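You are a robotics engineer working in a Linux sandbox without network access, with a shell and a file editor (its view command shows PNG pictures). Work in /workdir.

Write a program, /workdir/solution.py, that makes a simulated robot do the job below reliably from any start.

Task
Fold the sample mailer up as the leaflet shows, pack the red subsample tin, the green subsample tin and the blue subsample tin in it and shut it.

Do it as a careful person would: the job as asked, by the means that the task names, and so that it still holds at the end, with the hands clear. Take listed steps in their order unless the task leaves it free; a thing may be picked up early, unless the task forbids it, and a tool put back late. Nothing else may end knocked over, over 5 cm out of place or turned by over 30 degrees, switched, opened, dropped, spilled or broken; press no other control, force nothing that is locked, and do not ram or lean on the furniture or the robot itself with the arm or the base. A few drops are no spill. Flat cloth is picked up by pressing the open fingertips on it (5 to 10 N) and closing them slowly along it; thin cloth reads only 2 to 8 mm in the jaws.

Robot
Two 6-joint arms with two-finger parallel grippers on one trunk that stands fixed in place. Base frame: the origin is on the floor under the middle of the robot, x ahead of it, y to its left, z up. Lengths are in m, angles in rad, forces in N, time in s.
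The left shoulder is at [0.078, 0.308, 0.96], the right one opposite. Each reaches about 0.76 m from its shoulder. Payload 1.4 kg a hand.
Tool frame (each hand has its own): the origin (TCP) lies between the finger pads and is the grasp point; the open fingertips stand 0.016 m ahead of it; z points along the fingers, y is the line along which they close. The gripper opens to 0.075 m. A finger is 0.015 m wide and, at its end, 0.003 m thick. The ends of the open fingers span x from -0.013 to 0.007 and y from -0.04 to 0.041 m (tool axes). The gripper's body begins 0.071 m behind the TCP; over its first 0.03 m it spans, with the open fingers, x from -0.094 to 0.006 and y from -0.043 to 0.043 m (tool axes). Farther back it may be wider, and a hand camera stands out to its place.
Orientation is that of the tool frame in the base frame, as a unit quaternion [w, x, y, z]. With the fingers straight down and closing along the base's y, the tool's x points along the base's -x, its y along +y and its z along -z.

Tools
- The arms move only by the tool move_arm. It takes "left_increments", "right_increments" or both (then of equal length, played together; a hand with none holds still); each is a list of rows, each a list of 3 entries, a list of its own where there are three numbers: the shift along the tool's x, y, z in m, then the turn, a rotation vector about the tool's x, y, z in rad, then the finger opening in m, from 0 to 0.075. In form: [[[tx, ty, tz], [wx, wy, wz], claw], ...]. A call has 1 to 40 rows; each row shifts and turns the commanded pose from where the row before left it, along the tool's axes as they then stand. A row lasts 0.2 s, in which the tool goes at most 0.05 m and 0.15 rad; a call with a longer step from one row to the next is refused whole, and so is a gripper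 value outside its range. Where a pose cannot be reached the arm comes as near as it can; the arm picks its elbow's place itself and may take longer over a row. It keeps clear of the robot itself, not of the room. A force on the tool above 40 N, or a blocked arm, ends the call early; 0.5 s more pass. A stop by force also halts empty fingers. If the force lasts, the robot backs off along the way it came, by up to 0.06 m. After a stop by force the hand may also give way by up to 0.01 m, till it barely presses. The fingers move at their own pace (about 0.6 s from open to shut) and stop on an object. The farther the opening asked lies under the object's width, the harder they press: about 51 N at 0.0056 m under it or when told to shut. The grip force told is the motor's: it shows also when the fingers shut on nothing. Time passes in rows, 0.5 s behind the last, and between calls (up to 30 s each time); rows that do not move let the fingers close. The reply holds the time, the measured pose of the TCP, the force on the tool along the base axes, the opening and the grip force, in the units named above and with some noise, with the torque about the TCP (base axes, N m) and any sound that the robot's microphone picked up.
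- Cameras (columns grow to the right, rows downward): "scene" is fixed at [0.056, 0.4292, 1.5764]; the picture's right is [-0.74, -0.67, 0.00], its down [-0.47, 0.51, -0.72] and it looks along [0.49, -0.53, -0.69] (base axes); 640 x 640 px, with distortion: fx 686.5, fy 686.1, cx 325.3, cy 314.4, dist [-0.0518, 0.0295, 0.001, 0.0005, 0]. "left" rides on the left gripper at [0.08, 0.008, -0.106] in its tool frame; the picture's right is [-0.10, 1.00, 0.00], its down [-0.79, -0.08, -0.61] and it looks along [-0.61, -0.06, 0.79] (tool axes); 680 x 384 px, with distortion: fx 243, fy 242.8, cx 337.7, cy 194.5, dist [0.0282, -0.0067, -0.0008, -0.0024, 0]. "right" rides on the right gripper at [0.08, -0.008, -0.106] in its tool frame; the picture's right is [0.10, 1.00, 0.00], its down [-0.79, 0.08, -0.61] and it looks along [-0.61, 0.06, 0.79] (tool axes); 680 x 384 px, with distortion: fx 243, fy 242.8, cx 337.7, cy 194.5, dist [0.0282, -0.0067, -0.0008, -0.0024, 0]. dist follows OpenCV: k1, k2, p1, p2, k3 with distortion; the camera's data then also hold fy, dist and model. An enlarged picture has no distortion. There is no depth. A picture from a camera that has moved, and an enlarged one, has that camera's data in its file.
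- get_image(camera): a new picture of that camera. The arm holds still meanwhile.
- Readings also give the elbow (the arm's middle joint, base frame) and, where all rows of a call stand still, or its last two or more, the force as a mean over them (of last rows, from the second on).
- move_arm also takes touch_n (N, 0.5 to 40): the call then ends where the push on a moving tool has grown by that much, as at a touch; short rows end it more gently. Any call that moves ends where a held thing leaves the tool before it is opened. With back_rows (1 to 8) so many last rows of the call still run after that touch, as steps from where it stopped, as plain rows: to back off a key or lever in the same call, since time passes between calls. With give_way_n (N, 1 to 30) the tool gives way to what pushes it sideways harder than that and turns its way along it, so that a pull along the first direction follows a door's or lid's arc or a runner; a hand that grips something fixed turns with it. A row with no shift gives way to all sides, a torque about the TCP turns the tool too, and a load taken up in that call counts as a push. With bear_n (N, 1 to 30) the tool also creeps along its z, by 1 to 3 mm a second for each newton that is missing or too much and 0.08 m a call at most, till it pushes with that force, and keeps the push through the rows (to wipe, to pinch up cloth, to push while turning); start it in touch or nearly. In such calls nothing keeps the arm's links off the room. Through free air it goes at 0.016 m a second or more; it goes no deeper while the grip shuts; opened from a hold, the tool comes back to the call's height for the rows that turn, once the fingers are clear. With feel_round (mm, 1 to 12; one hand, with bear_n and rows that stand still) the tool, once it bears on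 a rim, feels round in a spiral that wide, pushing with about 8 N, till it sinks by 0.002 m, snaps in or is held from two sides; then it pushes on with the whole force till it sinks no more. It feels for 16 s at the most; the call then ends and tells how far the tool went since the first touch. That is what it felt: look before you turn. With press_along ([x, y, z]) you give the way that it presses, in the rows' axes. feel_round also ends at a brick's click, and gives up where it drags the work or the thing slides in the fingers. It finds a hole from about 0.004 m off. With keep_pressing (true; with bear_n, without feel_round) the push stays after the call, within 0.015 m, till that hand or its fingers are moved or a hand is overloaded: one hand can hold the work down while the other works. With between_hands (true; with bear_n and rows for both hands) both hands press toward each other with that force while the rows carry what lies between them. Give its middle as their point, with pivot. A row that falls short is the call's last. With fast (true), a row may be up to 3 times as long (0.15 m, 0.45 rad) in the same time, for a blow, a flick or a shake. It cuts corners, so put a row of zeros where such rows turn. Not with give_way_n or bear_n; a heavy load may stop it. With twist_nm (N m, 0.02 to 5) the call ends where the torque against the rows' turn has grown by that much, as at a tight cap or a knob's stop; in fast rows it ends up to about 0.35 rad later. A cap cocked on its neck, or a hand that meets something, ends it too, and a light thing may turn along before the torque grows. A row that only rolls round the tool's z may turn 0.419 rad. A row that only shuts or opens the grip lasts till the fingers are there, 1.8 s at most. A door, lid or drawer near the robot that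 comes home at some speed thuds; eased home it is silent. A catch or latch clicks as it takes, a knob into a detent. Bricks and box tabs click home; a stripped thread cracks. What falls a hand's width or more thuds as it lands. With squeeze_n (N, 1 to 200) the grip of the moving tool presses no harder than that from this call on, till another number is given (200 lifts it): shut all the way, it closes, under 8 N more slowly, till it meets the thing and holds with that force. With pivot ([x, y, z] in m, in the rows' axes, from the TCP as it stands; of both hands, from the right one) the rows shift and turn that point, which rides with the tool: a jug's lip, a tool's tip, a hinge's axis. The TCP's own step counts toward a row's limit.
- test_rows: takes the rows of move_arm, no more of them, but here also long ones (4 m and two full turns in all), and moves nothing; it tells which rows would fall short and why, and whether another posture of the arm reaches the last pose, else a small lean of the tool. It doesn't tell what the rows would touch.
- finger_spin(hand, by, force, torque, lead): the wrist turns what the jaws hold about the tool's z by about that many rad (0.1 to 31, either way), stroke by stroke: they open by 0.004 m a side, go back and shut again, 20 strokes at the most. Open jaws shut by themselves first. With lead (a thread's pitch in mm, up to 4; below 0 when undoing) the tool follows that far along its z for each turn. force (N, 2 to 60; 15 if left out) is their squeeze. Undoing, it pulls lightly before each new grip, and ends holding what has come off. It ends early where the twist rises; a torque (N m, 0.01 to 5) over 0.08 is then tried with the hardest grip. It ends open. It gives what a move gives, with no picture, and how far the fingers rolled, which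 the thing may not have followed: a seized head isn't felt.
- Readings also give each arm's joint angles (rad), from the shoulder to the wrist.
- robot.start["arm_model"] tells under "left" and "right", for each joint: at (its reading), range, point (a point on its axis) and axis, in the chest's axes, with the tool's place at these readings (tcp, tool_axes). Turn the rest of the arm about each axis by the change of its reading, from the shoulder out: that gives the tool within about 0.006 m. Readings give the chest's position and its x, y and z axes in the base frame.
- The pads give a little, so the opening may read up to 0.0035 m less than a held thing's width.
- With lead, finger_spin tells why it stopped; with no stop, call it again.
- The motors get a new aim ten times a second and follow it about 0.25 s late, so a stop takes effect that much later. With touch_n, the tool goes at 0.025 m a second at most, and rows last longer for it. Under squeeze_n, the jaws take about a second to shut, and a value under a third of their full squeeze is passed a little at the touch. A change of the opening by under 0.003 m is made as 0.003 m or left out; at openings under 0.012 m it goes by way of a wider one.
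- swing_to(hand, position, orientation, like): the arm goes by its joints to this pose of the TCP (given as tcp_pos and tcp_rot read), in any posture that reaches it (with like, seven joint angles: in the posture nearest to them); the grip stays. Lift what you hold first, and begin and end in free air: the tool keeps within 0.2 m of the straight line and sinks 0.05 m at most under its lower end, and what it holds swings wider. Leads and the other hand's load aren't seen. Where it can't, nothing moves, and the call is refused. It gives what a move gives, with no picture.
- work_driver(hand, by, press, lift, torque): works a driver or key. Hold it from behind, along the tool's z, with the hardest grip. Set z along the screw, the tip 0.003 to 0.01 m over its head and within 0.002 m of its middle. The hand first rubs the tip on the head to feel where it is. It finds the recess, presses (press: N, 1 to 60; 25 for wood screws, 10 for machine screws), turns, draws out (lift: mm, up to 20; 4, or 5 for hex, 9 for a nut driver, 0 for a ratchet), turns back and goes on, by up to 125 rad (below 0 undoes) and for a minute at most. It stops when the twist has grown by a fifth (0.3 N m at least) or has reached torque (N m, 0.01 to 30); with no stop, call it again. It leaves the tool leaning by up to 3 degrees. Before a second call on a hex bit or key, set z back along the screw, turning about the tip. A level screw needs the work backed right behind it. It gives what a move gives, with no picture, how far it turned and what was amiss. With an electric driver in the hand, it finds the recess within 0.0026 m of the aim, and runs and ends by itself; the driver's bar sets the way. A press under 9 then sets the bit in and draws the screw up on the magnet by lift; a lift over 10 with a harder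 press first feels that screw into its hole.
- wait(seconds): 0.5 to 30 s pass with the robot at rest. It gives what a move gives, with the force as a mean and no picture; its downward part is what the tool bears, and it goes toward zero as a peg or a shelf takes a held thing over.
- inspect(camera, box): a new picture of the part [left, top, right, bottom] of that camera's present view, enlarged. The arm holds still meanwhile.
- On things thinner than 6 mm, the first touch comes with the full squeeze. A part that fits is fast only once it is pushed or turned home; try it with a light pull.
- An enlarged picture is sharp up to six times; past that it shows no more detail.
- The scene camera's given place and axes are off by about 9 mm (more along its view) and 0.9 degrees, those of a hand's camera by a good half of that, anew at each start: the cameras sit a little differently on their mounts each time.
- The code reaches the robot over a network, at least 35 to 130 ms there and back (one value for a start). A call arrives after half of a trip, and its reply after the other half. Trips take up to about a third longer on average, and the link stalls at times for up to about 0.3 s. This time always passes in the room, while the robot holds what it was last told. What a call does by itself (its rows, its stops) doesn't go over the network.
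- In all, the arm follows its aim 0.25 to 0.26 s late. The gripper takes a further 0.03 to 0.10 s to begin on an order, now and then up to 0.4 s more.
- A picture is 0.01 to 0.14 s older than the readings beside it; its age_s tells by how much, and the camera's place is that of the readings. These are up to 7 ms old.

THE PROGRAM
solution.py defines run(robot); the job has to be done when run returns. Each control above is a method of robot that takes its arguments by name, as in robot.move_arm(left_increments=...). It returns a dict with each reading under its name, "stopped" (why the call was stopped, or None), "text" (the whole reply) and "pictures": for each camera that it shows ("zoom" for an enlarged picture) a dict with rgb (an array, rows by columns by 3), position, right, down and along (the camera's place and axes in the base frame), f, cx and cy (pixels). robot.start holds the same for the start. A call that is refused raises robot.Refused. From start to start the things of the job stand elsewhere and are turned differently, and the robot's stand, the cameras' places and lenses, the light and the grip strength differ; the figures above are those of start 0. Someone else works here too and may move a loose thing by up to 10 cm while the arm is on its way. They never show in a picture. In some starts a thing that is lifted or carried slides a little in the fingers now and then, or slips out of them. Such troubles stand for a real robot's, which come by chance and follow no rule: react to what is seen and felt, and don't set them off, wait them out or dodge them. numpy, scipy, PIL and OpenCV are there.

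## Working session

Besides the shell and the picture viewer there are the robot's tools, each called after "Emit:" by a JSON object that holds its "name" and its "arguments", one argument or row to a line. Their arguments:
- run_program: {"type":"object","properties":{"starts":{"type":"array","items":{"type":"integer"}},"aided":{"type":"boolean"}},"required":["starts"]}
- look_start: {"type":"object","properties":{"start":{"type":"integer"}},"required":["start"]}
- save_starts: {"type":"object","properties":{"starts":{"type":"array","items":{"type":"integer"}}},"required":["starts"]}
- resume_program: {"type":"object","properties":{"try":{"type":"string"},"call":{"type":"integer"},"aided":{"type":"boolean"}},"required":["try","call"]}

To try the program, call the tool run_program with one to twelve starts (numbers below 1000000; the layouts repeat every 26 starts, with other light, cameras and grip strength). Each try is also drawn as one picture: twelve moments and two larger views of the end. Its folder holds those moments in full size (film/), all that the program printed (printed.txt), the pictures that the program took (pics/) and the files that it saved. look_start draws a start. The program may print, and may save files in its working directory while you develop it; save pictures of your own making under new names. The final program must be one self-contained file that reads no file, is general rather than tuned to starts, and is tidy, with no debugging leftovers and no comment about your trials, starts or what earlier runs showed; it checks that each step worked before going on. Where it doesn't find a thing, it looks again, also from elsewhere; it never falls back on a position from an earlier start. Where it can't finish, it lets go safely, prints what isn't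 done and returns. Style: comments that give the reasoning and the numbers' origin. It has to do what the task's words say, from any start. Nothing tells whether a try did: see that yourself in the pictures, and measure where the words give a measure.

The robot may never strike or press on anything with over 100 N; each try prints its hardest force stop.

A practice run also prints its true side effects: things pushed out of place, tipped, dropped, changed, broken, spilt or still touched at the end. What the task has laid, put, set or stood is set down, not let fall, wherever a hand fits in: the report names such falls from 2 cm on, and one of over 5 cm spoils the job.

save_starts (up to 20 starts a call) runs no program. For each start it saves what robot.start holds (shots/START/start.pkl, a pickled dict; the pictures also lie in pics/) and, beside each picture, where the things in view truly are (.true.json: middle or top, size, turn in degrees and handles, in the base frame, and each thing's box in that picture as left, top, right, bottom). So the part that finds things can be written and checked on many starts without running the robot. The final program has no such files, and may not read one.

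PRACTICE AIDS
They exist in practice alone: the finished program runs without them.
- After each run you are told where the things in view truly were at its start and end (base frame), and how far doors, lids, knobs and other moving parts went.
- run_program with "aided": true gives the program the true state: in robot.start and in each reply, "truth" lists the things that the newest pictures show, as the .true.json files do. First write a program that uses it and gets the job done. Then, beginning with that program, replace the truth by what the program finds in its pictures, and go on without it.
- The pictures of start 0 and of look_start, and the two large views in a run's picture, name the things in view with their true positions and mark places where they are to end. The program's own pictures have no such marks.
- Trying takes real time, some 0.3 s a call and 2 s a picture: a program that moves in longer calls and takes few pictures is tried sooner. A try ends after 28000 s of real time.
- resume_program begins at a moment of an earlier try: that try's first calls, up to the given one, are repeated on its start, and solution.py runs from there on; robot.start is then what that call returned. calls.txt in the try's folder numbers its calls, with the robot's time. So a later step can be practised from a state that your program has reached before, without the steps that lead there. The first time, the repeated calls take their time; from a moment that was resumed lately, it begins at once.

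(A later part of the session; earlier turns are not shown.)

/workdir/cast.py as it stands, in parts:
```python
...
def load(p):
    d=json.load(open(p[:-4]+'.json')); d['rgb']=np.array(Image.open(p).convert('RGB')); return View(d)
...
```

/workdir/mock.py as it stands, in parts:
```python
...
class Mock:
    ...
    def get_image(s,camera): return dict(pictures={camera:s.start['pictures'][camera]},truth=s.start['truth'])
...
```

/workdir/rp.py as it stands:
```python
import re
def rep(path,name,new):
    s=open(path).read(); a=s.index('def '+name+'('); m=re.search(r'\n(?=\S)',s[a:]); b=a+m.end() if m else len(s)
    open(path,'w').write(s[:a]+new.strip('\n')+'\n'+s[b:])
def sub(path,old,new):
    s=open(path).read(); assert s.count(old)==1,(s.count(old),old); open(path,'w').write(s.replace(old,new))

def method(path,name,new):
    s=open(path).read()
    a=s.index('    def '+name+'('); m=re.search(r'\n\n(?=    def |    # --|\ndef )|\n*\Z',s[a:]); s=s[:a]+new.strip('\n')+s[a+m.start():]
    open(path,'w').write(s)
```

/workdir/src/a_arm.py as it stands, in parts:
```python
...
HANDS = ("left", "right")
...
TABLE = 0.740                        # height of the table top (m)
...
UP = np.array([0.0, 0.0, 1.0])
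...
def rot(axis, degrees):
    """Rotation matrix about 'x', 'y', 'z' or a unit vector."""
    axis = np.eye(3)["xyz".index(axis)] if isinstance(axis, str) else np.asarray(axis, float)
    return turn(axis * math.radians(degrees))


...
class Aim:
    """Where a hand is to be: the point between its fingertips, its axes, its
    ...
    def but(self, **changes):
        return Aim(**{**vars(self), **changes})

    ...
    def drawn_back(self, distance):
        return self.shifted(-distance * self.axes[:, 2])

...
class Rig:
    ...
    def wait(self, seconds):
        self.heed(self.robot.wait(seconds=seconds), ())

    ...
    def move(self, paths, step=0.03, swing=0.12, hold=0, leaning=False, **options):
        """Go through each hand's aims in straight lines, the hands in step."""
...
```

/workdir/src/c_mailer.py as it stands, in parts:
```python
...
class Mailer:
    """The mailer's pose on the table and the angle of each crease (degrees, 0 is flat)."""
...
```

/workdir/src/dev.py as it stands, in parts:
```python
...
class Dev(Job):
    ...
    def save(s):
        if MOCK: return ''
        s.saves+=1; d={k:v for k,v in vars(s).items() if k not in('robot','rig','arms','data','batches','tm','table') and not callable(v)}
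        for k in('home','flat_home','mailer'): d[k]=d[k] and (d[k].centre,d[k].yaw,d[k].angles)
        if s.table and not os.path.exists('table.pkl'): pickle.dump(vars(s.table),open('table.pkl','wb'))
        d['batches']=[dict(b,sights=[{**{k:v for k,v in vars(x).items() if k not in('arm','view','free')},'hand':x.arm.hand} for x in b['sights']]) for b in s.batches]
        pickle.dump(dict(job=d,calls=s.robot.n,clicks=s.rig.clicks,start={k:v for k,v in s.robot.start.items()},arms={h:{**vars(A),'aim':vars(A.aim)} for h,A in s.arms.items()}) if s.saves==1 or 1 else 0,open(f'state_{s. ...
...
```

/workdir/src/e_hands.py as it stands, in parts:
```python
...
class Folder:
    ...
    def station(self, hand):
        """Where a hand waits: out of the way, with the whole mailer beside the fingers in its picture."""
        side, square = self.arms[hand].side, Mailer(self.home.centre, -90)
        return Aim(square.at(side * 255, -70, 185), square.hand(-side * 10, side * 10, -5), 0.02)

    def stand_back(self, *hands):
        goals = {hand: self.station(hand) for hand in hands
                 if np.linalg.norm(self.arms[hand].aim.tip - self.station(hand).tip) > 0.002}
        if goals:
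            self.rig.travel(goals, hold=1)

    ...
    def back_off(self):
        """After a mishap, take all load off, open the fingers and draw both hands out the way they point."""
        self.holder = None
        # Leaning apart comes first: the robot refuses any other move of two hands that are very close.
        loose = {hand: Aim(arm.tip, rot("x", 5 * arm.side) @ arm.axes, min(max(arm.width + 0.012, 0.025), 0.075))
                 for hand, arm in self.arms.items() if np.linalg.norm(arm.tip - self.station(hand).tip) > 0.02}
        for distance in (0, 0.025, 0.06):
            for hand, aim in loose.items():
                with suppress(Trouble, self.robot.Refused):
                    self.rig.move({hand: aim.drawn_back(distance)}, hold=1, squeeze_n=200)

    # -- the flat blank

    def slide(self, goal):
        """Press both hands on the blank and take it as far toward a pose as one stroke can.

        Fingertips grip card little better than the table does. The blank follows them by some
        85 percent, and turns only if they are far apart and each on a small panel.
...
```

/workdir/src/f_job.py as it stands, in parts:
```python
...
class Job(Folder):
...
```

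```bash
cd /workdir && python3 - <<'E'
from PIL import Image,ImageDraw
d='runs/153_start409/pics/'
ids=[526,527,544,545,557,558,574,575]
W=600;H=W*384//680
M=Image.new('RGB',(2*W,4*H))
for k,i in enumerate(ids):
    im=Image.open(d+f'{i}_zoom.png').convert('RGB').resize((W,H)).point(lambda v:int(255*(v/255)**0.8)); ImageDraw.Draw(im).text((4,4),str(i),fill=(255,255,0)); M.paste(im,((k%2)*W,(k//2)*H))
M.save('v/m.png')
E
cat src/dev.py | head -150; cat mk.sh
```

```text
import pickle, json, os, glob, time, traceback, sys
MOCK=os.getcwd().startswith('/tmp/mock')
def log(*a):
    with open('log.txt','a') as f: print(*a,file=f)
def things(rep):
    t=rep.get('truth') or []
    return t if isinstance(t, list) else t['things']
SHORT={'fw':'front','bw':'back','l':'lid','tf':'tuck'}
for _h in HANDS: SHORT.update({_h[0]+k:_h+' '+v for k,v in dict(fe='front ear',be='back ear',ow='outer',wt='top',iw='inner',lw='wing').items()})
LONG={v:k for k,v in SHORT.items()}
def truth_mailer(ts):
    T={t['name']:t for t in ts}
    if 'sample mailer' not in T: return None
    t=T['sample mailer']; c=np.array(t['centre']); yaw=t['yaw']; ys=[]
    for n,x in T.items():
        if n.endswith(('outer wall','front wall','back wall')):
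            a=x['axis']; ys.append(math.degrees(math.atan2(a[1],a[0])))
    if ys: yaw=yaw+np.clip(np.mean([(y-yaw+45)%90-45 for y in ys]),-.5,.5)
    c[2]=TABLE
    return c,yaw,t.get('tilt') or 0
def truth_angles(ts): return {SHORT[''.join(w[0] for w in t['name'].split()[2:])]:t['now'] for t in ts if 'now' in t and t['name'].startswith('sample mailer')}
class Tap:
    LIM=32
    def __init__(s,robot,n=0): s._r=robot; s.n=n; s.start=robot.start; s.Refused=robot.Refused; s.shots=[]; s.pics=0; s.last=robot.start; s.clock=0
    def __getattr__(s,name):
        f=getattr(s._r,name)
        def call(**kw):
            s.n+=1
            try: r=s.last=f(**kw)
            except s.Refused as e: log('  REFUSED',s.n,name,str(e)[:120]); raise
            if name=='swing_to': log('   swing',s.n,kw['hand'][0],np.round((np.array(r[kw['hand']+'_tcp_pos'])-kw['position'])*1000).astype(int),round(r['time']-s.clock,1))
            s.n+=0; s.clock=r.get('time',s.clock)
            if name=='wait' and 'steady_sight' in [f.name for f in traceback.extract_stack()]: log('   sway')
            if name in('inspect','get_image'): s.shots=s.shots[-1:]+[r]; s.pics+=1
            if r.get('heard'): log('  SOUND',s.n,str(r['heard'])[:60])
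            if r.get('stopped'): log('  STOP',s.n,r['stopped'].replace('stopped in ','').replace('the force on the tool passed its limit','force')[:45])
            for h in HANDS:
                F=np.array(r.get(h+'_ft_force',[0]))
                if name=='move_arm' and np.linalg.norm(F)>Tap.LIM: log('   F',s.n,h[0],np.round(F).astype(int))
            for key in r:
                if "out of reach" in key: log("  FAR",s.n,key[:200],str(r[key])[:200])
                if not key.startswith(("left","right","stopped","text","time","chest","heard","truth","pictures","arm_model","taken","stops so far")) and "times;" not in key: log("  KEY",s.n,key[:60],str(r[key])[:100])
            return r
        return call
class Halt(Exception): pass
EDGES=[.385,.34,.29,.29,.24,.29,.335,.29,.29,.34,.29,.29,.24,.24,.34,.29,.29,.39,.29,.29,.245,.295,.24,.24,.34,.34]
MOVES=[]
_send=Rig.send; _move=Rig.move
def _logged(self,paths,**kw):
    q0={h:self.arms[h].q.copy() for h in paths}; r=_move(self,paths,**kw)
    if not MOCK:
        st=[f.name for f in traceback.extract_stack()][-3:-1]
        for h in paths:
            A=self.arms[h]; MOVES.append(dict(h=h,call=self.robot.n,by=st,kw=kw,q0=q0[h],q=A.q,err=A.q_read-A.q,lead=A.lead,play=A.play,tip=A.tip-A.aim.tip,push=A.aim.push,extra=A.extra,stop=r,at=A.aim.tip,F=A.force))
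    return r
Rig.move=_logged
_settle=Rig.settle
def _settled(self,*hands):
    e0={h:self.arms[h].tip-self.arms[h].aim.tip for h in hands}; _settle(self,*hands)
    for h in hands*(not MOCK):
        A=self.arms[h]; MOVES.append(dict(h=h,call=self.robot.n,by=[traceback.extract_stack()[-2].name,'settle'],kw={},before=e0[h],tip=A.tip-A.aim.tip,at=A.aim.tip,F=A.force,stop=None))
Rig.settle=_settled
class Dev(Job):
    STRICT=False; VISION=False
    def setup(s):
        s.data=[]; s.shift=(np.zeros(3),np.zeros(3),0.0); s.stage=0; s.what=''; s.said={}; s.saves=0
        ts=things(s.robot.start); s.n=s.layout=None; s.aided=bool(ts)
        if ts:
            c=truth_mailer(ts)[0]
            s.layout=min(range(26),key=lambda n:np.linalg.norm(np.array(json.load(open(f'/workdir/shots/{n}/pics/000_scene.true.json'))['things'][0]['centre'])-c))
            tins=[np.array(t['centre']) for t in ts if 'tin' in t['name']]; s.true_tins={c:np.r_[p[:2],TABLE] for c,p in zip(COLOURS,tins)}
    def mine(s,p): a,b,d=s.shift; return rot('z',d)@(np.array(p)-a)+b
    def true_now(s,views,guess):
        ts=[t for v in views for t in v.truth]; tm=truth_mailer(ts); ang=truth_angles(ts)
        m=Mailer(s.mine(tm[0]),tm[1]+s.shift[2],{**guess.angles,**ang}) if tm else guess.folded(ang)
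        if 'back' not in ang and 'lid' in ang:
            t=next(t for t in ts if t['name']=='sample mailer lid'); p=m.flat('base',s.mine(t['pivot']))
            ang['back']=math.degrees(math.atan2(p[2],p[1]-51.5)); m=m.folded(ang)
        return m,ang,tm
    def record(s,kind,views,**kw):
        if MOCK: return
        s.data.append(dict(kind=kind,what=s.what,call=s.robot.n,views=[(v.index,v.place,v.axes) for v in views],hands={h:(A.tip,A.axes,A.width) for h,A in s.arms.items()},holder=s.holder,latched=set(s.latched),**kw)); pickle.dump(s.data,open('data.pkl','wb'))
    def see(s,hand,points=None):
        x=super().see(hand,points); x.view.index=s.robot.pics-1; x.view.truth=things(s.robot.last); return x
    def measure(s,guess,expected):
        if MOCK:
            s.robot.pics+=2
            guess=s.robot._r.noisy(s,guess,expected)
            class F: x=0; mailer=lambda x:guess
            return F
        t=time.time(); n=s.robot.n; fit=super().measure(guess,expected); m=fit.mailer(fit.x); views=[x.view for x in fit.evidence]; pack=lambda m:(m.centre,m.yaw,m.angles); ag=fit.agreement(); bad=''
        if s.aided:
            T,ang,tm=s.true_now(views,m); s.record('look',views,guess=pack(guess),expected=expected,truth=pack(T),seen=list(ang),posed=tm is not None,tilt=tm and tm[2])
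            p=T.flat('base',m.centre); bad=' '.join(f'{LONG[k]}!{v:.0f}' for k,v in ang.items() if abs(v-m.angles[k])>7 and k in fit.names)+(f' !{p[0]:.0f},{p[1]:.0f}' if np.abs(p[:2]).max()>4.5 else '')+(f" t{tm[2]}" if tm and tm[2] and tm[2]>2 else '')
        else: s.record('look',views,guess=pack(guess),expected=expected,truth=pack(m),seen=[],posed=False,tilt=0)
        h=s.flat_home if s.stage<4 and s.flat_home else s.home; d=h.flat('base',m.centre); ch={k:v for k,v in m.angles.items() if abs(v-s.said.get(k,0))>4.5 or k in expected}; s.said.update(ch)
        log(f"   {s.robot.n} M{d[0]:.0f},{d[1]:.0f},{wrap(m.yaw-h.yaw):.0f}",' '.join(f'{LONG[k]}={v:.0f}' for k,v in ch.items()),bad,f'ag{ag:.2f}'*int(ag<.8),'WIDE'*(s.robot.n>n+2))
        return fit
    def survey(s):
        if not MOCK:
            super().survey(); log(f'   edge {s.edge:.3f} near {np.round(1000*(s.home.centre-s.flat_home.centre)[:2]).astype(int)} blank',np.round(s.mailer.centre[:2],2),round(s.mailer.yaw)); return
        T=Mailer(*truth_mailer(things(s.robot.start))[:2]); G=globals(); G['find_flat']=lambda *a:T; G['front_edge']=lambda e:EDGES[s.layout]; G['TableMap']=lambda *a:s; super().survey()
    def calibrate(s,count):
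        if MOCK:
            for hand,arm in s.arms.items():
                s.rig.travel({OTHER[hand]: Aim([0.32, 0.36 * arm.side, 0.92], DOWN, 0.0)})
                aims=calibration_aims(arm,s.mailer.at(*MIDDLE),count,[],s.random) if s.robot._r.full else []
                if s.robot._r.full and len(aims)<count: print('few aims',hand,len(aims))
                for aim in aims: s.rig.travel({hand:aim})
            s.batches.append(dict(sights=[])); s.stand_back(*HANDS); return
        super().calibrate(count); b=s.batches[-1]; txt=''
        if s.aided:
            tm=truth_mailer([t for x in b['sights'] for t in x.view.truth]); s.shift=(tm[0],b['centre'],wrap(b['yaw']-tm[1])); txt=f"{np.round((b['centre']-tm[0])[:2]*1000)} {s.shift[2]:.1f}"
        log('   cal',txt,len(b['sights']),'/',2*count+4,'miss',f"{max(x.miss for x in b['sights']):.1f}")
        s.record('cal',[x.view for x in b['sights']],truth=(b['centre'],b['yaw']))
    def bare(s,spot,radius):
        return spot[0]+radius<{13:.635-.19*spot[1],20:.675+.06*spot[1],4:.7,12:.72+.22*spot[1],22:.71+.22*spot[1],23:.7+.1*spot[1]}.get(s.layout,1)
    def find_tins(s,colours=COLOURS):
        if MOCK: list(s.viewpoints()) if s.stage in(0,9) else 0; s.stand_back(*HANDS); s.tins={**s.true_tins,**s.tins}; return
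        n=s.robot.n; old=dict(s.tins); super().find_tins(colours)
        log(f'   tins({s.robot.n-n})',*[c[0]+(str(np.round((s.tins[c]-old[c])[:2]*1000).astype(int)) if c in old else str(np.round(s.tins[c][:2],2))) for c in colours],*([f'@{np.round(s.mailer.flat("base",s.tins[c])[:2]).astype(int)}' for c in colours if s.in_box(s.tins[c])]))
    def draw_in(s,colour,hand):
        log('   draw',colour); super().draw_in(colour,hand)
    def tin_at(s,colour,hand,guess):
        if MOCK: return 1,guess
        p=super().tin_at(colour,hand,guess)
        if guess[2]>TABLE+.01: log('   held',f'{p[0]:.2f}',np.round(s.mailer.axes.T@(p[1]-guess)*1000).astype(int)[:2])
        elif p[0]<.8: log('   no',colour,s.robot.n,f'{p[0]:.2f}')
        return p
    def pick_tin(s,colour,*a):
        hand,grip,lean=r=super().pick_tin(colour,*a); A=s.arms[hand]
        if not MOCK:
            ax=unit(A.axes[:,0]*[1,1,0]); log(f'   grip L{lean} tip{(A.tip-grip.tip)@ax*1000:.0f},{(A.tip-grip.tip)[2]*1000:.0f} w{A.width*1000:.1f}')
        return r
    def shot(s,camera):
        v=View(s.robot.get_image(camera=camera)['pictures'][camera]); v.truth=things(s.robot.last); return v
    def peek(s,camera='scene'):
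        s.mailer=s.true_now([s.shot(camera)],s.mailer)[0]; return s.mailer
    def trace(s,first=0,last=9999,cams=('scene','left','right')):
        move=s.rig.move; s.count=0; s.tm=s.mailer
        def traced(paths,**kw):
            r=move(paths,**kw); s.count+=1
            if first<=s.count<=last:
                m,ang,tm=s.true_now([s.shot(c) for c in cams],s.tm); d=s.mailer.flat('base',m.centre); ch={k:v for k,v in ang.items() if abs(v-s.tm.angles[k])>1.5}; s.tm=m
                log(f"#{s.count} L{traceback.extract_stack()[-2].name[:5]}",*[h[0]+str(np.round(s.mailer.axes.T@(s.arms[h].tip-s.arms[h].aim.tip)*1000).astype(int)).replace('  ',' ') for h in paths],f"M{d[0]:.0f},{d[1]:.0f},{wrap(m.yaw-s.mailer.yaw):.0f}"+(f" t{tm[2]}" if tm and tm[2] else ''),' '.join(f'{LONG[k]}={v:.0f}' for k,v in ch.items()))
            return r
        s.rig.move=traced; return s
    def save(s):
cat src/a_arm.py src/b_cal.py src/c_mailer.py src/d_see.py src/e_hands.py src/f_job.py src/dev.py e.py > solution.py
```

View /workdir/v/m.png

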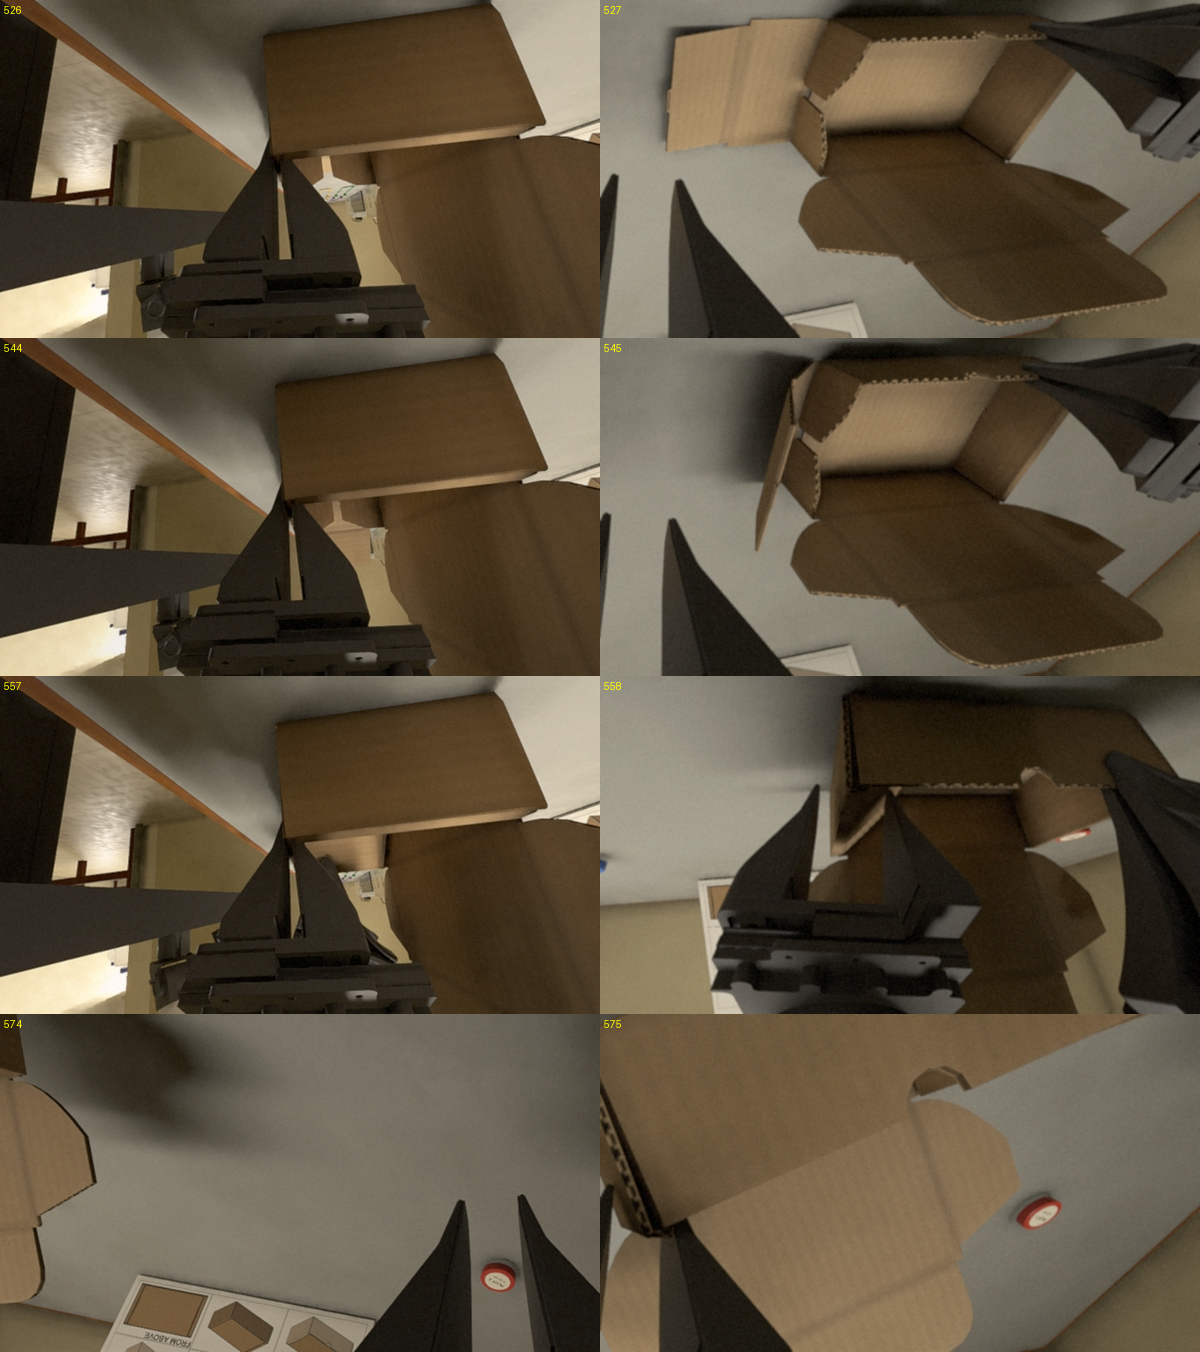

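```bash
cd /workdir && sed -n 140,520p src/a_arm.py
```

```text
        axes, points = np.empty((6, 3)), np.empty((6, 3))
        for i in range(6):
            axes[i], points[i] = R @ self.joint_axes[i], R @ self.points[i] + shift
            R = R @ turn(self.joint_axes[i] * (q[i] - self.zero[i]))
            shift = points[i] - R @ self.points[i]
        tcp = R @ self.tcp0 + shift
        return tcp, R @ self.axes0, np.vstack([np.cross(axes, tcp - points).T, axes.T]), points

    def solve(self, tcp, axes, q, bounds=(-np.inf, np.inf)):
        """Joint angles of the ideal arm for a pose, starting from q, and the miss (m, degrees).

        Where a joint is at its bound, the fingertips keep their place and the hand leans.
        """
        q, (low, high) = np.clip(q, *bounds), bounds
        for _ in range(40):
            at, now, jacobian, _ = self.chain(q)
            error = np.r_[tcp - at + TIP * (axes - now)[:, 2], 0.02 * rotvec(axes @ now.T)]
            jacobian = np.r_[jacobian[:3] - skew(TIP * now[:, 2]) @ jacobian[3:], 0.02 * jacobian[3:]]
            for _ in range(3):
                step = np.linalg.solve(jacobian.T @ jacobian + 1e-6 * np.eye(6), jacobian.T @ error)
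                stuck = (q <= low) & (step < 0) | (q >= high) & (step > 0)
                if not stuck.any():
                    break
                jacobian[:, stuck] = 0
            if np.abs(step).max() < 3e-5:
                break
            q = np.clip(q + step * min(1, 0.3 / np.abs(step).max()), low, high)
        return q, np.linalg.norm(error[:3]), math.degrees(np.linalg.norm(error[3:]) / 0.02)

    def bend(self, q):
        """True minus read joint angles: zeros, backlash, and flex under weight and push."""
        tcp, axes, jacobian, points = self.chain(q)
        centres = np.array([points[1], points[1:3].mean(0), points[2:4].mean(0), points[4], points[5],
                            tcp + axes @ [-0.035, 0, -0.09]])
        mass = np.array([0, 1.2, 1.0, 0.4, 0.4, 0.7])       # rough link masses (kg)
        moment = np.cumsum((mass[:, None] * centres)[::-1], 0)[::-1] - np.cumsum(mass[::-1])[::-1, None] * points
        weight = (np.cross(moment, -9.81 * UP) * jacobian[3:].T).sum(1)
        return self.cal[:6] + BACKLASH * self.lead + FLEX * (weight - self.load)

    def place(self, q_true):
        """True fingertip point and tool axes for true joint angles."""
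        tcp, axes, _, _ = self.chain(q_true)
        tilt = turn(self.cal[15:])
        return tilt @ (tcp + TIP * axes[:, 2] - self.foot) + self.foot + self.cal[12:15], tilt @ axes

    def posture(self, aim, q, margin=0.04, lean=12):
        """Read joint angles that truly bring the hand to an aim, if need be leaning by so many degrees."""
        back = turn(-self.cal[15:])
        axes = back @ aim.axes
        tcp = back @ (aim.tip - self.foot - self.cal[12:15]) + self.foot - TIP * axes[:, 2]
        low, high = self.low + margin, self.high - margin
        low[2] = 0.41 + margin      # near a straight elbow the motors read their own friction as a force stop
        high[3] -= 0.045            # and there the arm model's 6 mm of error make this much at the wrist
        bend = self.bend(q)
        q, miss, self.leant = self.solve(tcp, axes, q + bend, (low + bend, high + bend))
        if miss > 0.0015 or self.leant > lean:
            raise OutOfReach(f"the {self.hand} hand cannot reach {np.round(aim.tip, 3)}")
        return q - self.bend(q)

    def reaches(self, aims, margin=0.06, elbow=0.0):
        """Whether the hand gets to all aims with the elbow bent by so much. Under 0.8 rad it steers badly."""
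        q = self.q
        for aim in aims:
            try:
                q = self.posture(aim, q, margin, lean=0.5)
            except OutOfReach:
                return False
            if q[2] < elbow:
                return False
        return True

    def leaning_back(self, point, lean):
        """Tool axes over a point, the camera toward the shoulder and the hand leaning that way."""
        return rot("z", math.degrees(math.atan2(*(point - self.foot)[1::-1]))) @ rot("y", -lean) @ DOWN

    def pose_in(self, reply):
        w, x, y, z = reply[self.hand + "_tcp_rot"]
        return np.array(reply[self.hand + "_tcp_pos"]), Rotation.from_quat([x, y, z, w]).as_matrix()

    def read(self, reply):
        self.read_pose = self.pose_in(reply)
        self.q_read = self.solve(*self.read_pose, np.array(reply[self.hand + "_joint angles"])[self.JOINTS])[0]
        self.width = reply[self.hand + "_gripper_width"]
        self.force = np.array(reply[self.hand + "_ft_force"])
        self.tip, self.axes = self.place(self.q_read + self.bend(self.q_read))

    def rest_here(self, opening):
        """Take the present pose as command and aim."""
        self.command, self.q = self.read_pose, self.q_read.copy()
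        self.aim = Aim(self.tip, self.axes, opening)

    def command_for(self, aim):
        """The pose to command so that the soft joints come to rest at the aim.

        Each joint is led by its play in the direction in which it moves, and
        by the deflection that the wanted push takes.
        """
        q = self.posture(aim, self.q)
        _, axes, jacobian, points = self.chain(q)
        self.lead = np.clip(self.lead + (q - self.q) * 8 / PLAY, -1, 1)
        self.load = jacobian.T @ np.r_[aim.push, np.cross(TIP * axes[:, 2], aim.push)] + self.extra
        self.load *= min(1, 0.135 / max(np.abs(self.load / GAIN).max(), 1e-9))     # more lag reads as a blocked arm
        self.q, self.aim = q, aim
        self.play = PLAY.copy()     # the shoulder's friction grows with the reach
        self.play[1] += 0.058 * (np.linalg.norm((points[5] - points[1])[:2]) - 0.35)
        return self.chain(q + self.lead * self.play - self.sag + self.load / GAIN)[:2]

    def effort(self, torques):
        """The force at the fingertips that joint torques stand for (N)."""
        return np.linalg.lstsq(self.chain(self.q)[2].T, torques, rcond=1e-3)[0][:3]

    def learn(self, most):
        """Lean on harder by what the hand lags, up to a force of most newtons."""
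        self.extra = self.extra + 0.8 * GAIN * (self.q - self.q_read)
        self.extra *= min(1, most / max(np.linalg.norm(self.effort(self.extra)), 1e-6))

    def nudge(self):
        """A command that takes the joints that stuck short of the aim the rest of the way."""
        error = self.q - self.q_read
        way = np.sign(error)
        centre = self.q - self.sag + self.load / GAIN
        now = self.solve(*self.command, self.q)[0]
        held = way * (now - centre + error)
        new = np.where(np.abs(error) > np.r_[1, 1, 1, 3, 3, 5] * 1e-3,
                       centre + way * np.maximum(0.9 * self.play, held), now)
        self.lead = np.clip((new - centre) / self.play, -1, 1)
        return self.chain(new)[:2]


class Rig:
    """Moves both arms through aims given in true coordinates."""

    def __init__(self, robot):
        self.robot = robot
        self.arms = {hand: Arm(robot.start, hand) for hand in HANDS}
        self.clicks = 0         # how many have been heard
        self.adrift = set()     # the hands whose commanded pose is not known

    def send(self, poses, **options):
        """Play commanded poses (per hand a list of TCP, axes, opening). Returns why it stopped, or None."""
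        rows, ends = {hand: [] for hand in poses}, {hand: [] for hand in poses}
        now = {hand: self.arms[hand].command for hand in poses}
        for step in zip(*poses.values()):
            step = dict(zip(poses, step))
            spin = {hand: rotvec(now[hand][1].T @ step[hand][1]) for hand in poses}
            parts = max(math.ceil(max(np.linalg.norm(step[hand][0] - now[hand][0]) / 0.049,
                                      np.linalg.norm(spin[hand]) / 0.148, 1)) for hand in poses)
            for hand, (tcp, _, opening) in step.items():
                shift = (tcp - now[hand][0]) / parts
                for _ in range(parts):
                    at, axes = now[hand]
                    rows[hand].append([(axes.T @ shift).tolist(), (spin[hand] / parts).tolist(),
                                       float(np.clip(opening, 0, 0.075))])
                    now[hand] = at + shift, axes @ turn(spin[hand] / parts)
                    ends[hand].append(now[hand])
        for first in range(0, len(next(iter(rows.values()))), 40):
            reply = self.robot.move_arm(**{hand + "_increments": rows[hand][first:first + 40] for hand in rows},
                                        **options)
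            for hand in rows:
                self.arms[hand].command = ends[hand][first:first + 40][-1]
            stop = self.heed(reply, rows)
            if stop:
                return stop
        return None

    def wait(self, seconds):
        self.heed(self.robot.wait(seconds=seconds), ())

    def heed(self, reply, moved):
        """Take in a reply. The only stop that is no trouble is that of a thing leaving the fingers."""
        for arm in self.arms.values():
            arm.read(reply)
        self.clicks += str(reply.get("heard")).count("click")
        stop = "an arm fell short of its way" if any("out of reach" in key for key in reply) else reply["stopped"]
        holding = {hand: arm.aim for hand, arm in self.arms.items() if hand not in moved and arm.aim.push.any()}
        if not stop and any(aim.push[2] < -17 and self.arms[hand].force[2] < 5 for hand, aim in holding.items()):
            stop = "the holding hand has let up"    # as after an overload between calls, which no reply tells
        if stop:
            self.adrift = set(HANDS)
            self.anchor(HANDS)
            if "left the tool" not in stop:
                raise Trouble(stop)
            if holding:     # any stop makes both arms let up
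                self.move(holding)
        return stop

    def anchor(self, hands):
        """Rows count from the commanded pose, which a stop leaves unknown. A swing to where the hand is sets it."""
        for arm in (self.arms[hand] for hand in hands if hand in self.adrift):
            arm.rest_here(arm.aim.opening)
            with suppress(self.robot.Refused):
                self.robot.swing_to(hand=arm.hand, position=arm.command[0].tolist(),
                                    like=np.insert(arm.q, 2, 0).tolist(),
                                    orientation=np.roll(Rotation.from_matrix(arm.command[1]).as_quat(), 1).tolist())
                self.adrift.remove(arm.hand)

    def move(self, paths, step=0.03, swing=0.12, hold=0, leaning=False, **options):
        """Go through each hand's aims in straight lines, the hands in step."""
        paths = {hand: path if isinstance(path, list) else [path] for hand, path in paths.items()}
        before = {hand: dict(vars(self.arms[hand])) for hand in paths}
        poses, length = {hand: [] for hand in paths}, max(map(len, paths.values()))
        try:
            for i in range(length):
                legs = {hand: (self.arms[hand].aim, path[min(i, len(path) - 1)]) for hand, path in paths.items()}
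                count = max(math.ceil(max(np.linalg.norm(b.tip - a.tip) / step,
                                          np.linalg.norm(rotvec(a.axes.T @ b.axes)) / swing,
                                          np.linalg.norm(b.push - a.push) / 2.5, 1) - 1e-6) for a, b in legs.values())
                marks = list(range(1, count + 1))
                if i == length - 1 and any(np.linalg.norm(b.tip - a.tip) > 0.013 * count for a, b in legs.values()):
                    # Stopped abruptly, the arm would overshoot and stick there.
                    marks[-1:] = count - 0.4, count - 0.1, count
                for hand, (a, b) in legs.items():
                    for k in marks:
                        aim = a.toward(b, k / count)
                        if not leaning:
                            self.arms[hand].extra = before[hand]["extra"] * (1 - k / count) * (i == 0)
                        poses[hand].append(self.arms[hand].command_for(aim) + (aim.opening,))
        except OutOfReach:
            for hand in paths:
                vars(self.arms[hand]).update(before[hand])
            raise
        return self.send({hand: path + path[-1:] * hold for hand, path in poses.items()}, **options)

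    def follow(self, hand, path, most=6.0, within=0.006, **options):
        """Keep a hand to a path against an uncertain load: sideways it gives 8 mm for each newton."""
        arm = self.arms[hand]
        for aim in path:
            for _ in range(3):
                stop = self.move({hand: aim}, leaning=True, **options)
                if stop:
                    return stop
                miss = np.linalg.norm(arm.tip - aim.tip)
                arm.learn(most)
                if miss < within:
                    break
        return None

    def crank(self, hand, path, first, last, lead=10.0, most=4.0, **options):
        """Swing a flap along path(angle), never aiming more than lead degrees ahead of the hand.

        A soft arm that aims far ahead cuts the corner and slips off the flap.
        Returns the angle that the hand has got to.
        """
        arm = self.arms[hand]
        angles = np.arange(first, last + lead, 2.0)
        tips = np.array([path(angle).tip for angle in angles])
        now, stalled = first, 0
        while now < last - 3 and stalled < 5:
            if self.move({hand: path(min(now + lead, last))}, step=0.008, leaning=True, **options):
                break
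            arm.learn(most)
            reached = angles[np.linalg.norm(tips - arm.tip, axis=1).argmin()]
            now, stalled = max(now, reached), 0 if reached > now else stalled + 1
        return now

    def travel(self, goals, hold=0):
        """Go to far aims through free air, joint by joint, which never runs into a joint's end."""
        self.anchor(goals)
        paths = {}
        ends = {hand: self.arms[hand].posture(goal, self.arms[hand].q) for hand, goal in goals.items()}
        count = max(math.ceil(np.abs((ends[hand] - self.arms[hand].q) / [0.1, 0.1, 0.12, 0.13, 0.12, 0.12]).max())
                    for hand in goals)
        for hand, goal in goals.items():
            arm = self.arms[hand]
            between = [arm.q + (ends[hand] - arm.q) * k / count for k in range(1, count)]
            paths[hand] = [Aim(*arm.place(q + arm.bend(q)), goal.opening) for q in between] + [goal]
        starts = {hand: self.arms[hand].q for hand in goals}
        if not self.move(paths, step=0.1, swing=0.3, hold=hold):
            for hand, start in starts.items():      # no two arms sag alike: learn it from the joints that moved
                arm = self.arms[hand]
                arm.sag = arm.sag + 0.2 * np.clip(arm.q_read - arm.q, -0.03, 0.03) * (np.abs(arm.q - start) > 0.02)

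    def jaws(self, hand, opening, rows=3, **options):
        """Work the fingers and leave the arm's command as it is."""
        arm = self.arms[hand]
        arm.aim = arm.aim.but(opening=opening)
        return self.send({hand: [arm.command + (opening,)] * rows}, **options)

    def settle(self, hand):
        """Take up what friction has left of the way to the aim. A joint that comes unstuck jumps by
        2 mm or more, so this takes some tries. A hand that stays far off is held off by something."""
        arm, misses = self.arms[hand], []
        while len(misses) < 4:
            misses.append(arm.tip - arm.aim.tip)
            far = np.linalg.norm(misses[-1])
            if far < 0.0022 or len(misses) > 2 and far > max(0.005, 3 * np.linalg.norm(misses[-1] - misses[-2])):
                return
            self.send({hand: [arm.nudge() + (arm.aim.opening,)]})
```

```bash
cd /workdir && sed -n 150,230p src/dev.py; cat e.py
```

```text
    def save(s):
        if MOCK: return ''
        s.saves+=1; d={k:v for k,v in vars(s).items() if k not in('robot','rig','arms','data','batches','tm','table') and not callable(v)}
        for k in('home','flat_home','mailer'): d[k]=d[k] and (d[k].centre,d[k].yaw,d[k].angles)
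        if s.table and not os.path.exists('table.pkl'): pickle.dump(vars(s.table),open('table.pkl','wb'))
        d['batches']=[dict(b,sights=[{**{k:v for k,v in vars(x).items() if k not in('arm','view','free')},'hand':x.arm.hand} for x in b['sights']]) for b in s.batches]
        pickle.dump(dict(job=d,calls=s.robot.n,clicks=s.rig.clicks,start={k:v for k,v in s.robot.start.items()},arms={h:{**vars(A),'aim':vars(A.aim)} for h,A in s.arms.items()}) if s.saves==1 or 1 else 0,open(f'state_{s.robot.n}.pkl','wb'))
    def attempt(s,what,move):
        s.save(); s.what=what; log(f"{s.robot.n} {what}")
        if MOCK: print(what) if s.robot._r.verbose else None
        try: move()
        except (Trouble,s.robot.Refused) as e:
            where=[f.name for f in traceback.extract_tb(e.__traceback__)][2:]
            log('  TROUBLE',s.robot.n,str(e)[:45],*[A.width for A in s.arms.values() if 'tin' in str(e)],'/'.join(where))
            if MOCK: raise
            if s.STRICT:
                s.edge and s.look(stay=HANDS); raise Halt
            def again(): raise Trouble('')
            Job.attempt(s,what,again)
    def go(s,last=99):
        t=time.time()
        try:
            for s.stage,steps in list(enumerate(s.stages()))[s.stage:last+1]: s.work_through(steps)
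            s.save(); log('DONE')
        except Halt: pass
        except Trouble as e:
            log('GIVEN UP',e)
            if MOCK: raise
        except Exception:
            log('CRASH',repr(sys.exc_info()[1])[:200],[(f.name,f.lineno) for f in traceback.extract_tb(sys.exc_info()[2])[-3:]])
            if MOCK: raise
        pickle.dump(MOVES,open('moves.pkl','wb'))
        import resource; log('MB',resource.getrusage(0).ru_maxrss//1000,'calls',s.robot.n,'pics',s.robot.pics,'time',round(s.robot.clock),'real',round(time.time()-t))
def begin(robot):
    Tap.now=Tap(robot); job=Dev(Tap.now); job.setup(); return job
def resume(robot,run,call=None):
    fs=glob.glob(f'/workdir/runs/{run}*/state_{call or "*"}.pkl')
    ds=(pickle.load(open(f,'rb')) for f in fs); here=np.r_[robot.start['left_tcp_pos'],robot.start['right_tcp_pos']]
    d=min(ds,key=lambda d:np.linalg.norm(np.r_[d['arms']['left']['read_pose'][0],d['arms']['right']['read_pose'][0]]-here))
    Tap.now=r=Tap(robot,d['calls']); r.start=d['start']; s=Dev(r); s.data=[]; vars(s).update(d['job']); s.tries=Counter(s.tries); s.rig.clicks=d['clicks']
    for k in('home','flat_home','mailer'): setattr(s,k,getattr(s,k) and Mailer(*getattr(s,k)))
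    for h,v in d['arms'].items(): vars(s.arms[h]).update(v); s.arms[h].aim=Aim(**v['aim'])
    for b in s.batches:
        for i,x in enumerate(b['sights']):
            y=b['sights'][i]=Sight.__new__(Sight); vars(y).update(x); y.arm=s.arms[x['hand']]; y.view=View(d['start']['pictures']['left'])
    s.aided=bool(things(robot.start)); s.grey=d['job'].get('grey',s.grey)
    for f in glob.glob(f'/workdir/runs/{run}*/table.pkl')[:1]: s.table=TableMap.__new__(TableMap); vars(s.table).update(pickle.load(open(f,'rb')))
    return s
def run(robot): begin(robot).go()
```

```bash
cd /workdir && for r in 13 14 15; do grep -H -B3 "STOP\|TROUBLE" runs/${r}[0-9]_*/log.txt | grep "STOP" | grep -v "left the\|has left" | sed 's/runs.//; s/.log.txt//' | cut -c1-120; done | tail -50; python3 - <<'E'
import glob,pickle,numpy as np,collections
R=collections.defaultdict(list)
for f in glob.glob('runs/14[0-9]_*/moves.pkl')+glob.glob('runs/15[0-9]_*/moves.pkl'):
    try: M=pickle.load(open(f,'rb'))
    except Exception as e: continue
    for m in M:
        if m['by'][-1]=='hold_wall' and m.get('push') is not None and m['push'][2]<-17: R[m['h']].append(m['F'])
for h,v in R.items():
    n=np.linalg.norm(v,axis=1); print(h,len(n),np.percentile(n,[0,5,50,95,99,100]).round(1),np.mean(v,0).round(1))
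E
```

```text
141_start120:  STOP 659 row 2 (right hand): force at 40 N (the readin
141_start96:  STOP 111 row 9 (left hand): the arm was blocked (hand 
144_start132:  STOP 203 stopped (left hand): force at 40 N (the readi
144_start132:  STOP 263 row 2 (left hand): force at 40 N (the reading
144_start132:  STOP 281 row 6 (right hand): force at 40 N (the readin
144_start132:  STOP 301 row 4 (right hand): force at 40 N (the readin
144_start132:  STOP 321 row 6 (right hand): force at 40 N (the readin
144_start132:  STOP 343 row 7 (right hand): force at 40 N (the readin
144_start132:  STOP 365 row 7 (right hand): force at 40 N (the readin
144_start132:  STOP 387 row 7 (right hand): force at 40 N (the readin
146_start132:  STOP 309 row 2 (right hand): force at 40 N (the readin
148_start141:  STOP 176 row 4 (right hand): force at 40 N (the readin
151_start169:  STOP 309 row 12 (left hand): the arm was blocked (hand
151_start169:  STOP 324 row 3 (right hand): force at 50 N (the readin
151_start173:  STOP 61 row 6 (left hand): force at 40 N (the reading
151_start173:  STOP 95 row 6 (left hand): force at 40 N (the reading
151_start181:  STOP 473 row 1 (left hand): force at 40 N (the reading
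left 131 [17.4 18.3 20.1 22.5 23.5 24.3] [-1.  -1.  20.1]
right 82 [13.7 15.3 19.2 22.9 24.3 24.5] [-0.6  0.6 19. ]
```

```bash
cd /workdir && cat > solution.py <<'E'
def run(robot):
    s = robot.start
    print(s.get("text", "")[:1500])
    for _ in range(3):
        r = robot.wait(seconds=0.5)
        print(r["left_ft_force"], r["right_ft_force"], r["left_gripper_width"], r["right_gripper_width"])
E
```

```text
(no output)
```

Emit:
{"name": "resume_program", "arguments": {
  "try": "153_start409",
  "call": 509
}}

```text
start 409: the program ran to its end; ended at 894 s after 3 calls; force stops 1, the hardest at 40 N; side effects: mailer front is still touched; mailer right side is still touched; mailer right inner is still touched; picture: runs/154_start409/film.png
truly, at the start (base frame, m): sample mailer middle [0.465, -0.161, 0.741], turned 171.0 degrees; subsample tin middle [0.623, 0.161, 0.749], turned -120.0 degrees; sample mailer inside top [0.465, -0.165, 0.743], turned 171.0 degrees; subsample tin middle [0.399, 0.238, 0.749], turned 63.0 degrees; subsample tin middle [0.631, -0.433, 0.749], turned 163.0 degrees; sample mailer right back ear middle [0.342, -0.223, 0.741], turned to 0.0 degrees (shut 90.0, open 0.0); sample mailer right lid wing middle [0.339, -0.304, 0.741], turned to 0.0 degrees (shut 90.0, open 0.0); sample mailer right outer wall middle [0.344, -0.143, 0.741], turned to -0.0 degrees (shut 90.0, open 0.0); sample mailer right wall top middle [0.312, -0.138, 0.741], turned to -0.0 degrees (shut 90.0, open 0.0); sample mailer right inner wall middle [0.281, -0.134, 0.741], turned to -0.0 degrees (shut 90.0, open 0.0); sample mailer right front ear middle [0.366, -0.066, 0.741], turned to -0.0 degrees (shut 90.0, open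 0.0); sample mailer back wall middle [0.453, -0.241, 0.741], turned to -0.0 degrees (shut 90.0, open 0.0); sample mailer lid middle [0.441, -0.319, 0.741], turned to -0.0 degrees (shut 90.0, open 0.0); sample mailer tuck flap middle [0.43, -0.393, 0.741], turned to -0.0 degrees (shut 90.0, open 0.0); sample mailer front wall middle [0.477, -0.082, 0.741], turned to 0.0 degrees (shut 90.0, open 0.0); sample mailer left lid wing middle [0.543, -0.335, 0.741], turned to 0.0 degrees (shut 90.0, open 0.0)
truly, at the end (base frame, m): sample mailer middle [0.419, -0.025, 0.743], turned -95.0 degrees; subsample tin middle [0.587, 0.221, 0.749], turned -115.0 degrees; sample mailer inside top [0.423, -0.026, 0.744], turned -95.0 degrees; subsample tin middle [0.404, 0.32, 0.749], turned 77.0 degrees; subsample tin middle [0.591, -0.437, 0.749], turned 162.0 degrees; sample mailer right wall top middle [0.409, -0.115, 0.802], turned to 72.0 degrees (shut 90.0, open 0.0); sample mailer right front ear middle [0.381, -0.112, 0.77], turned to 89.5 degrees (shut 90.0, open 0.0); sample mailer right inner wall middle [0.411, -0.107, 0.775], turned to 97.5 degrees (shut 90.0, open 0.0); sample mailer right outer wall middle [0.41, -0.118, 0.772], turned to 89.7 degrees (shut 90.0, open 0.0); sample mailer right back ear middle [0.44, -0.118, 0.772], turned to 89.5 degrees (shut 90.0, open 0.0); sample mailer left wall top middle [0.425, 0.065, 0.801], turned to 80.3 degrees (shut 90.0, open 0.0); sample mailer left inner wall middle [0.426, 0.061, 0.774], turned to 98.9 degrees (shut 90.0, open 0.0); sample mailer front wall middle [0.367, -0.02, 0.77], turned to 89.4 degrees (shut 90.0, open 0.0); sample mailer left outer wall middle [0.427, 0.068, 0.772], turned to 89.6 degrees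 (shut 90.0, open 0.0); sample mailer left back ear middle [0.456, 0.062, 0.772], turned to 89.4 degrees (shut 90.0, open 0.0); sample mailer right lid wing middle [0.463, -0.133, 0.853], turned to -5.3 degrees (shut 90.0, open 0.0)
truly, parts that move: sample mailer right back ear turns from 90 (shut) to 0 (open) degrees: 0 at the start, -74.2 to 141.4 on the way, 89.5 at the end; sample mailer right lid wing turns from 90 (shut) to 0 (open) degrees: 0 at the start, -23.5 to 28 on the way, -5.3 at the end; sample mailer right outer wall turns from 90 (shut) to 0 (open) degrees: -0 at the start, -0.1 to 90.4 on the way, 89.7 at the end; sample mailer right wall top turns from 90 (shut) to 0 (open) degrees: -0 at the start, -0.6 to 90.7 on the way, 72 at the end; sample mailer right inner wall turns from 90 (shut) to 0 (open) degrees: -0 at the start, -0 to 97.9 on the way, 97.5 at the end; sample mailer right front ear turns from 90 (shut) to 0 (open) degrees: -0 at the start, -0.1 to 138.2 on the way, 89.5 at the end; sample mailer back wall turns from 90 (shut) to 0 (open) degrees: -0 at the start, -0.1 to 161.3 on the way, 88.8 at the end; sample mailer lid turns from 90 (shut) to 0 (open) degrees: -0 at the start, -12.9 to 8.3 on the way, -0.1 at the end
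time: 890.9
left_tcp_pos: [0.3692, 0.043, 0.7873]
left_tcp_rot: [0.216, 0.707, 0.632, -0.233]
left_ft_force: [-1.0, -0.3, 24.5]
left_ft_torque: [-0.12, -0.26, -0.03]
left_gripper_width: 0.0024
left_gripper_force: 59.6
left_joint angles: [0.548, 0.548, 0.0, 1.995, 0.279, 0.998, -1.04]
left_elbow: [0.195, 0.218, 1.1851]
right_tcp_pos: [0.389, -0.1072, 0.7977]
right_tcp_rot: [0.206, 0.032, 0.978, 0.001]
right_ft_force: [1.0, 0.5, -8.7]
right_ft_torque: [0.24, -0.08, -0.1]
right_gripper_width: 0.0132
right_gripper_force: 6.5
right_joint angles: [0.564, 0.459, 0.0, 2.037, 0.295, 1.798, 0.59]
right_elbow: [0.1759, -0.2269, 1.1968]
right joints allow a turn about the tool's z of: [1.396, -2.793]
chest position: [-0.0001, 0.0, 0.9599]
chest axes: [[1.0, 0.0, 0.0003], [0.0, 1.0, 0.0], [-0.0003, 0.0, 1.0]]
[-0.4, 0.0, 4.3] [-0.8, -0.4, -1.3] 0.0024 0.013
[-0.1, -0.2, 1.6] [0.5, -0.4, 0.3] 0.0024 0.013
[1.2, -0.1, 1.4] [-0.1, -0.4, 0.6] 0.0024 0.013
```

```bash
cd /workdir && cp -r src old/src_153 && python3 - <<'E'
from rp import sub
sub('src/e_hands.py','''        """After a mishap, take all load off, open the fingers and draw both hands out the way they point."""
        self.holder = None
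        # Leaning apart comes first: the robot refuses any other move of two hands that are very close.
        loose = {hand: Aim(arm.tip, rot("x", 5 * arm.side) @ arm.axes, min(max(arm.width + 0.012, 0.025), 0.075))
                 for hand, arm in self.arms.items() if np.linalg.norm(arm.tip - self.station(hand).tip) > 0.02}
        for distance in (0, 0.025, 0.06):
            for hand, aim in loose.items():
                with suppress(Trouble, self.robot.Refused):
                    self.rig.move({hand: aim.drawn_back(distance)}, hold=1, squeeze_n=200)
''','''        """After a mishap, take all load off, open the fingers and draw both hands out the way they point.

        The holding hand goes last: a curled wall springs against both fingers of the other and would rise with them.
        """
        holder, self.holder = self.holder, None
        # Leaning apart comes first: the robot refuses any other move of two hands that are very close.
        loose = {hand: Aim(arm.tip, rot("x", 5 * arm.side) @ arm.axes, min(max(arm.width + 0.012, 0.025), 0.075))
                 for hand, arm in self.arms.items() if np.linalg.norm(arm.tip - self.station(hand).tip) > 0.02}
        moves = [(hand, aim.drawn_back(distance)) for distance in (0, 0.025, 0.06) for hand, aim in loose.items()]
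        if holder in loose:
            holding = loose[holder].but(opening=self.arms[holder].aim.opening, push=-6 * UP)
            moves = [(holder, holding), *sorted(moves, key=lambda move: move[0] == holder)]
        for hand, aim in moves:
            with suppress(Trouble, self.robot.Refused):
                self.rig.move({hand: aim}, hold=1, squeeze_n=200)
''')
E
cat > e.py <<'E'
def run(robot):
    job = Job(robot)
    job.home = Mailer([0.42, -0.03, TABLE], -96)
    job.holder = "left"
    job.arms["left"].aim = job.arms["left"].aim.but(opening=0.0)
    robot.get_image(camera="scene")
    job.back_off()
    robot.get_image(camera="scene")
    job.stand_back(*HANDS)
    robot.get_image(camera="scene")
E
sh mk.sh
```

```text
(no output)
```

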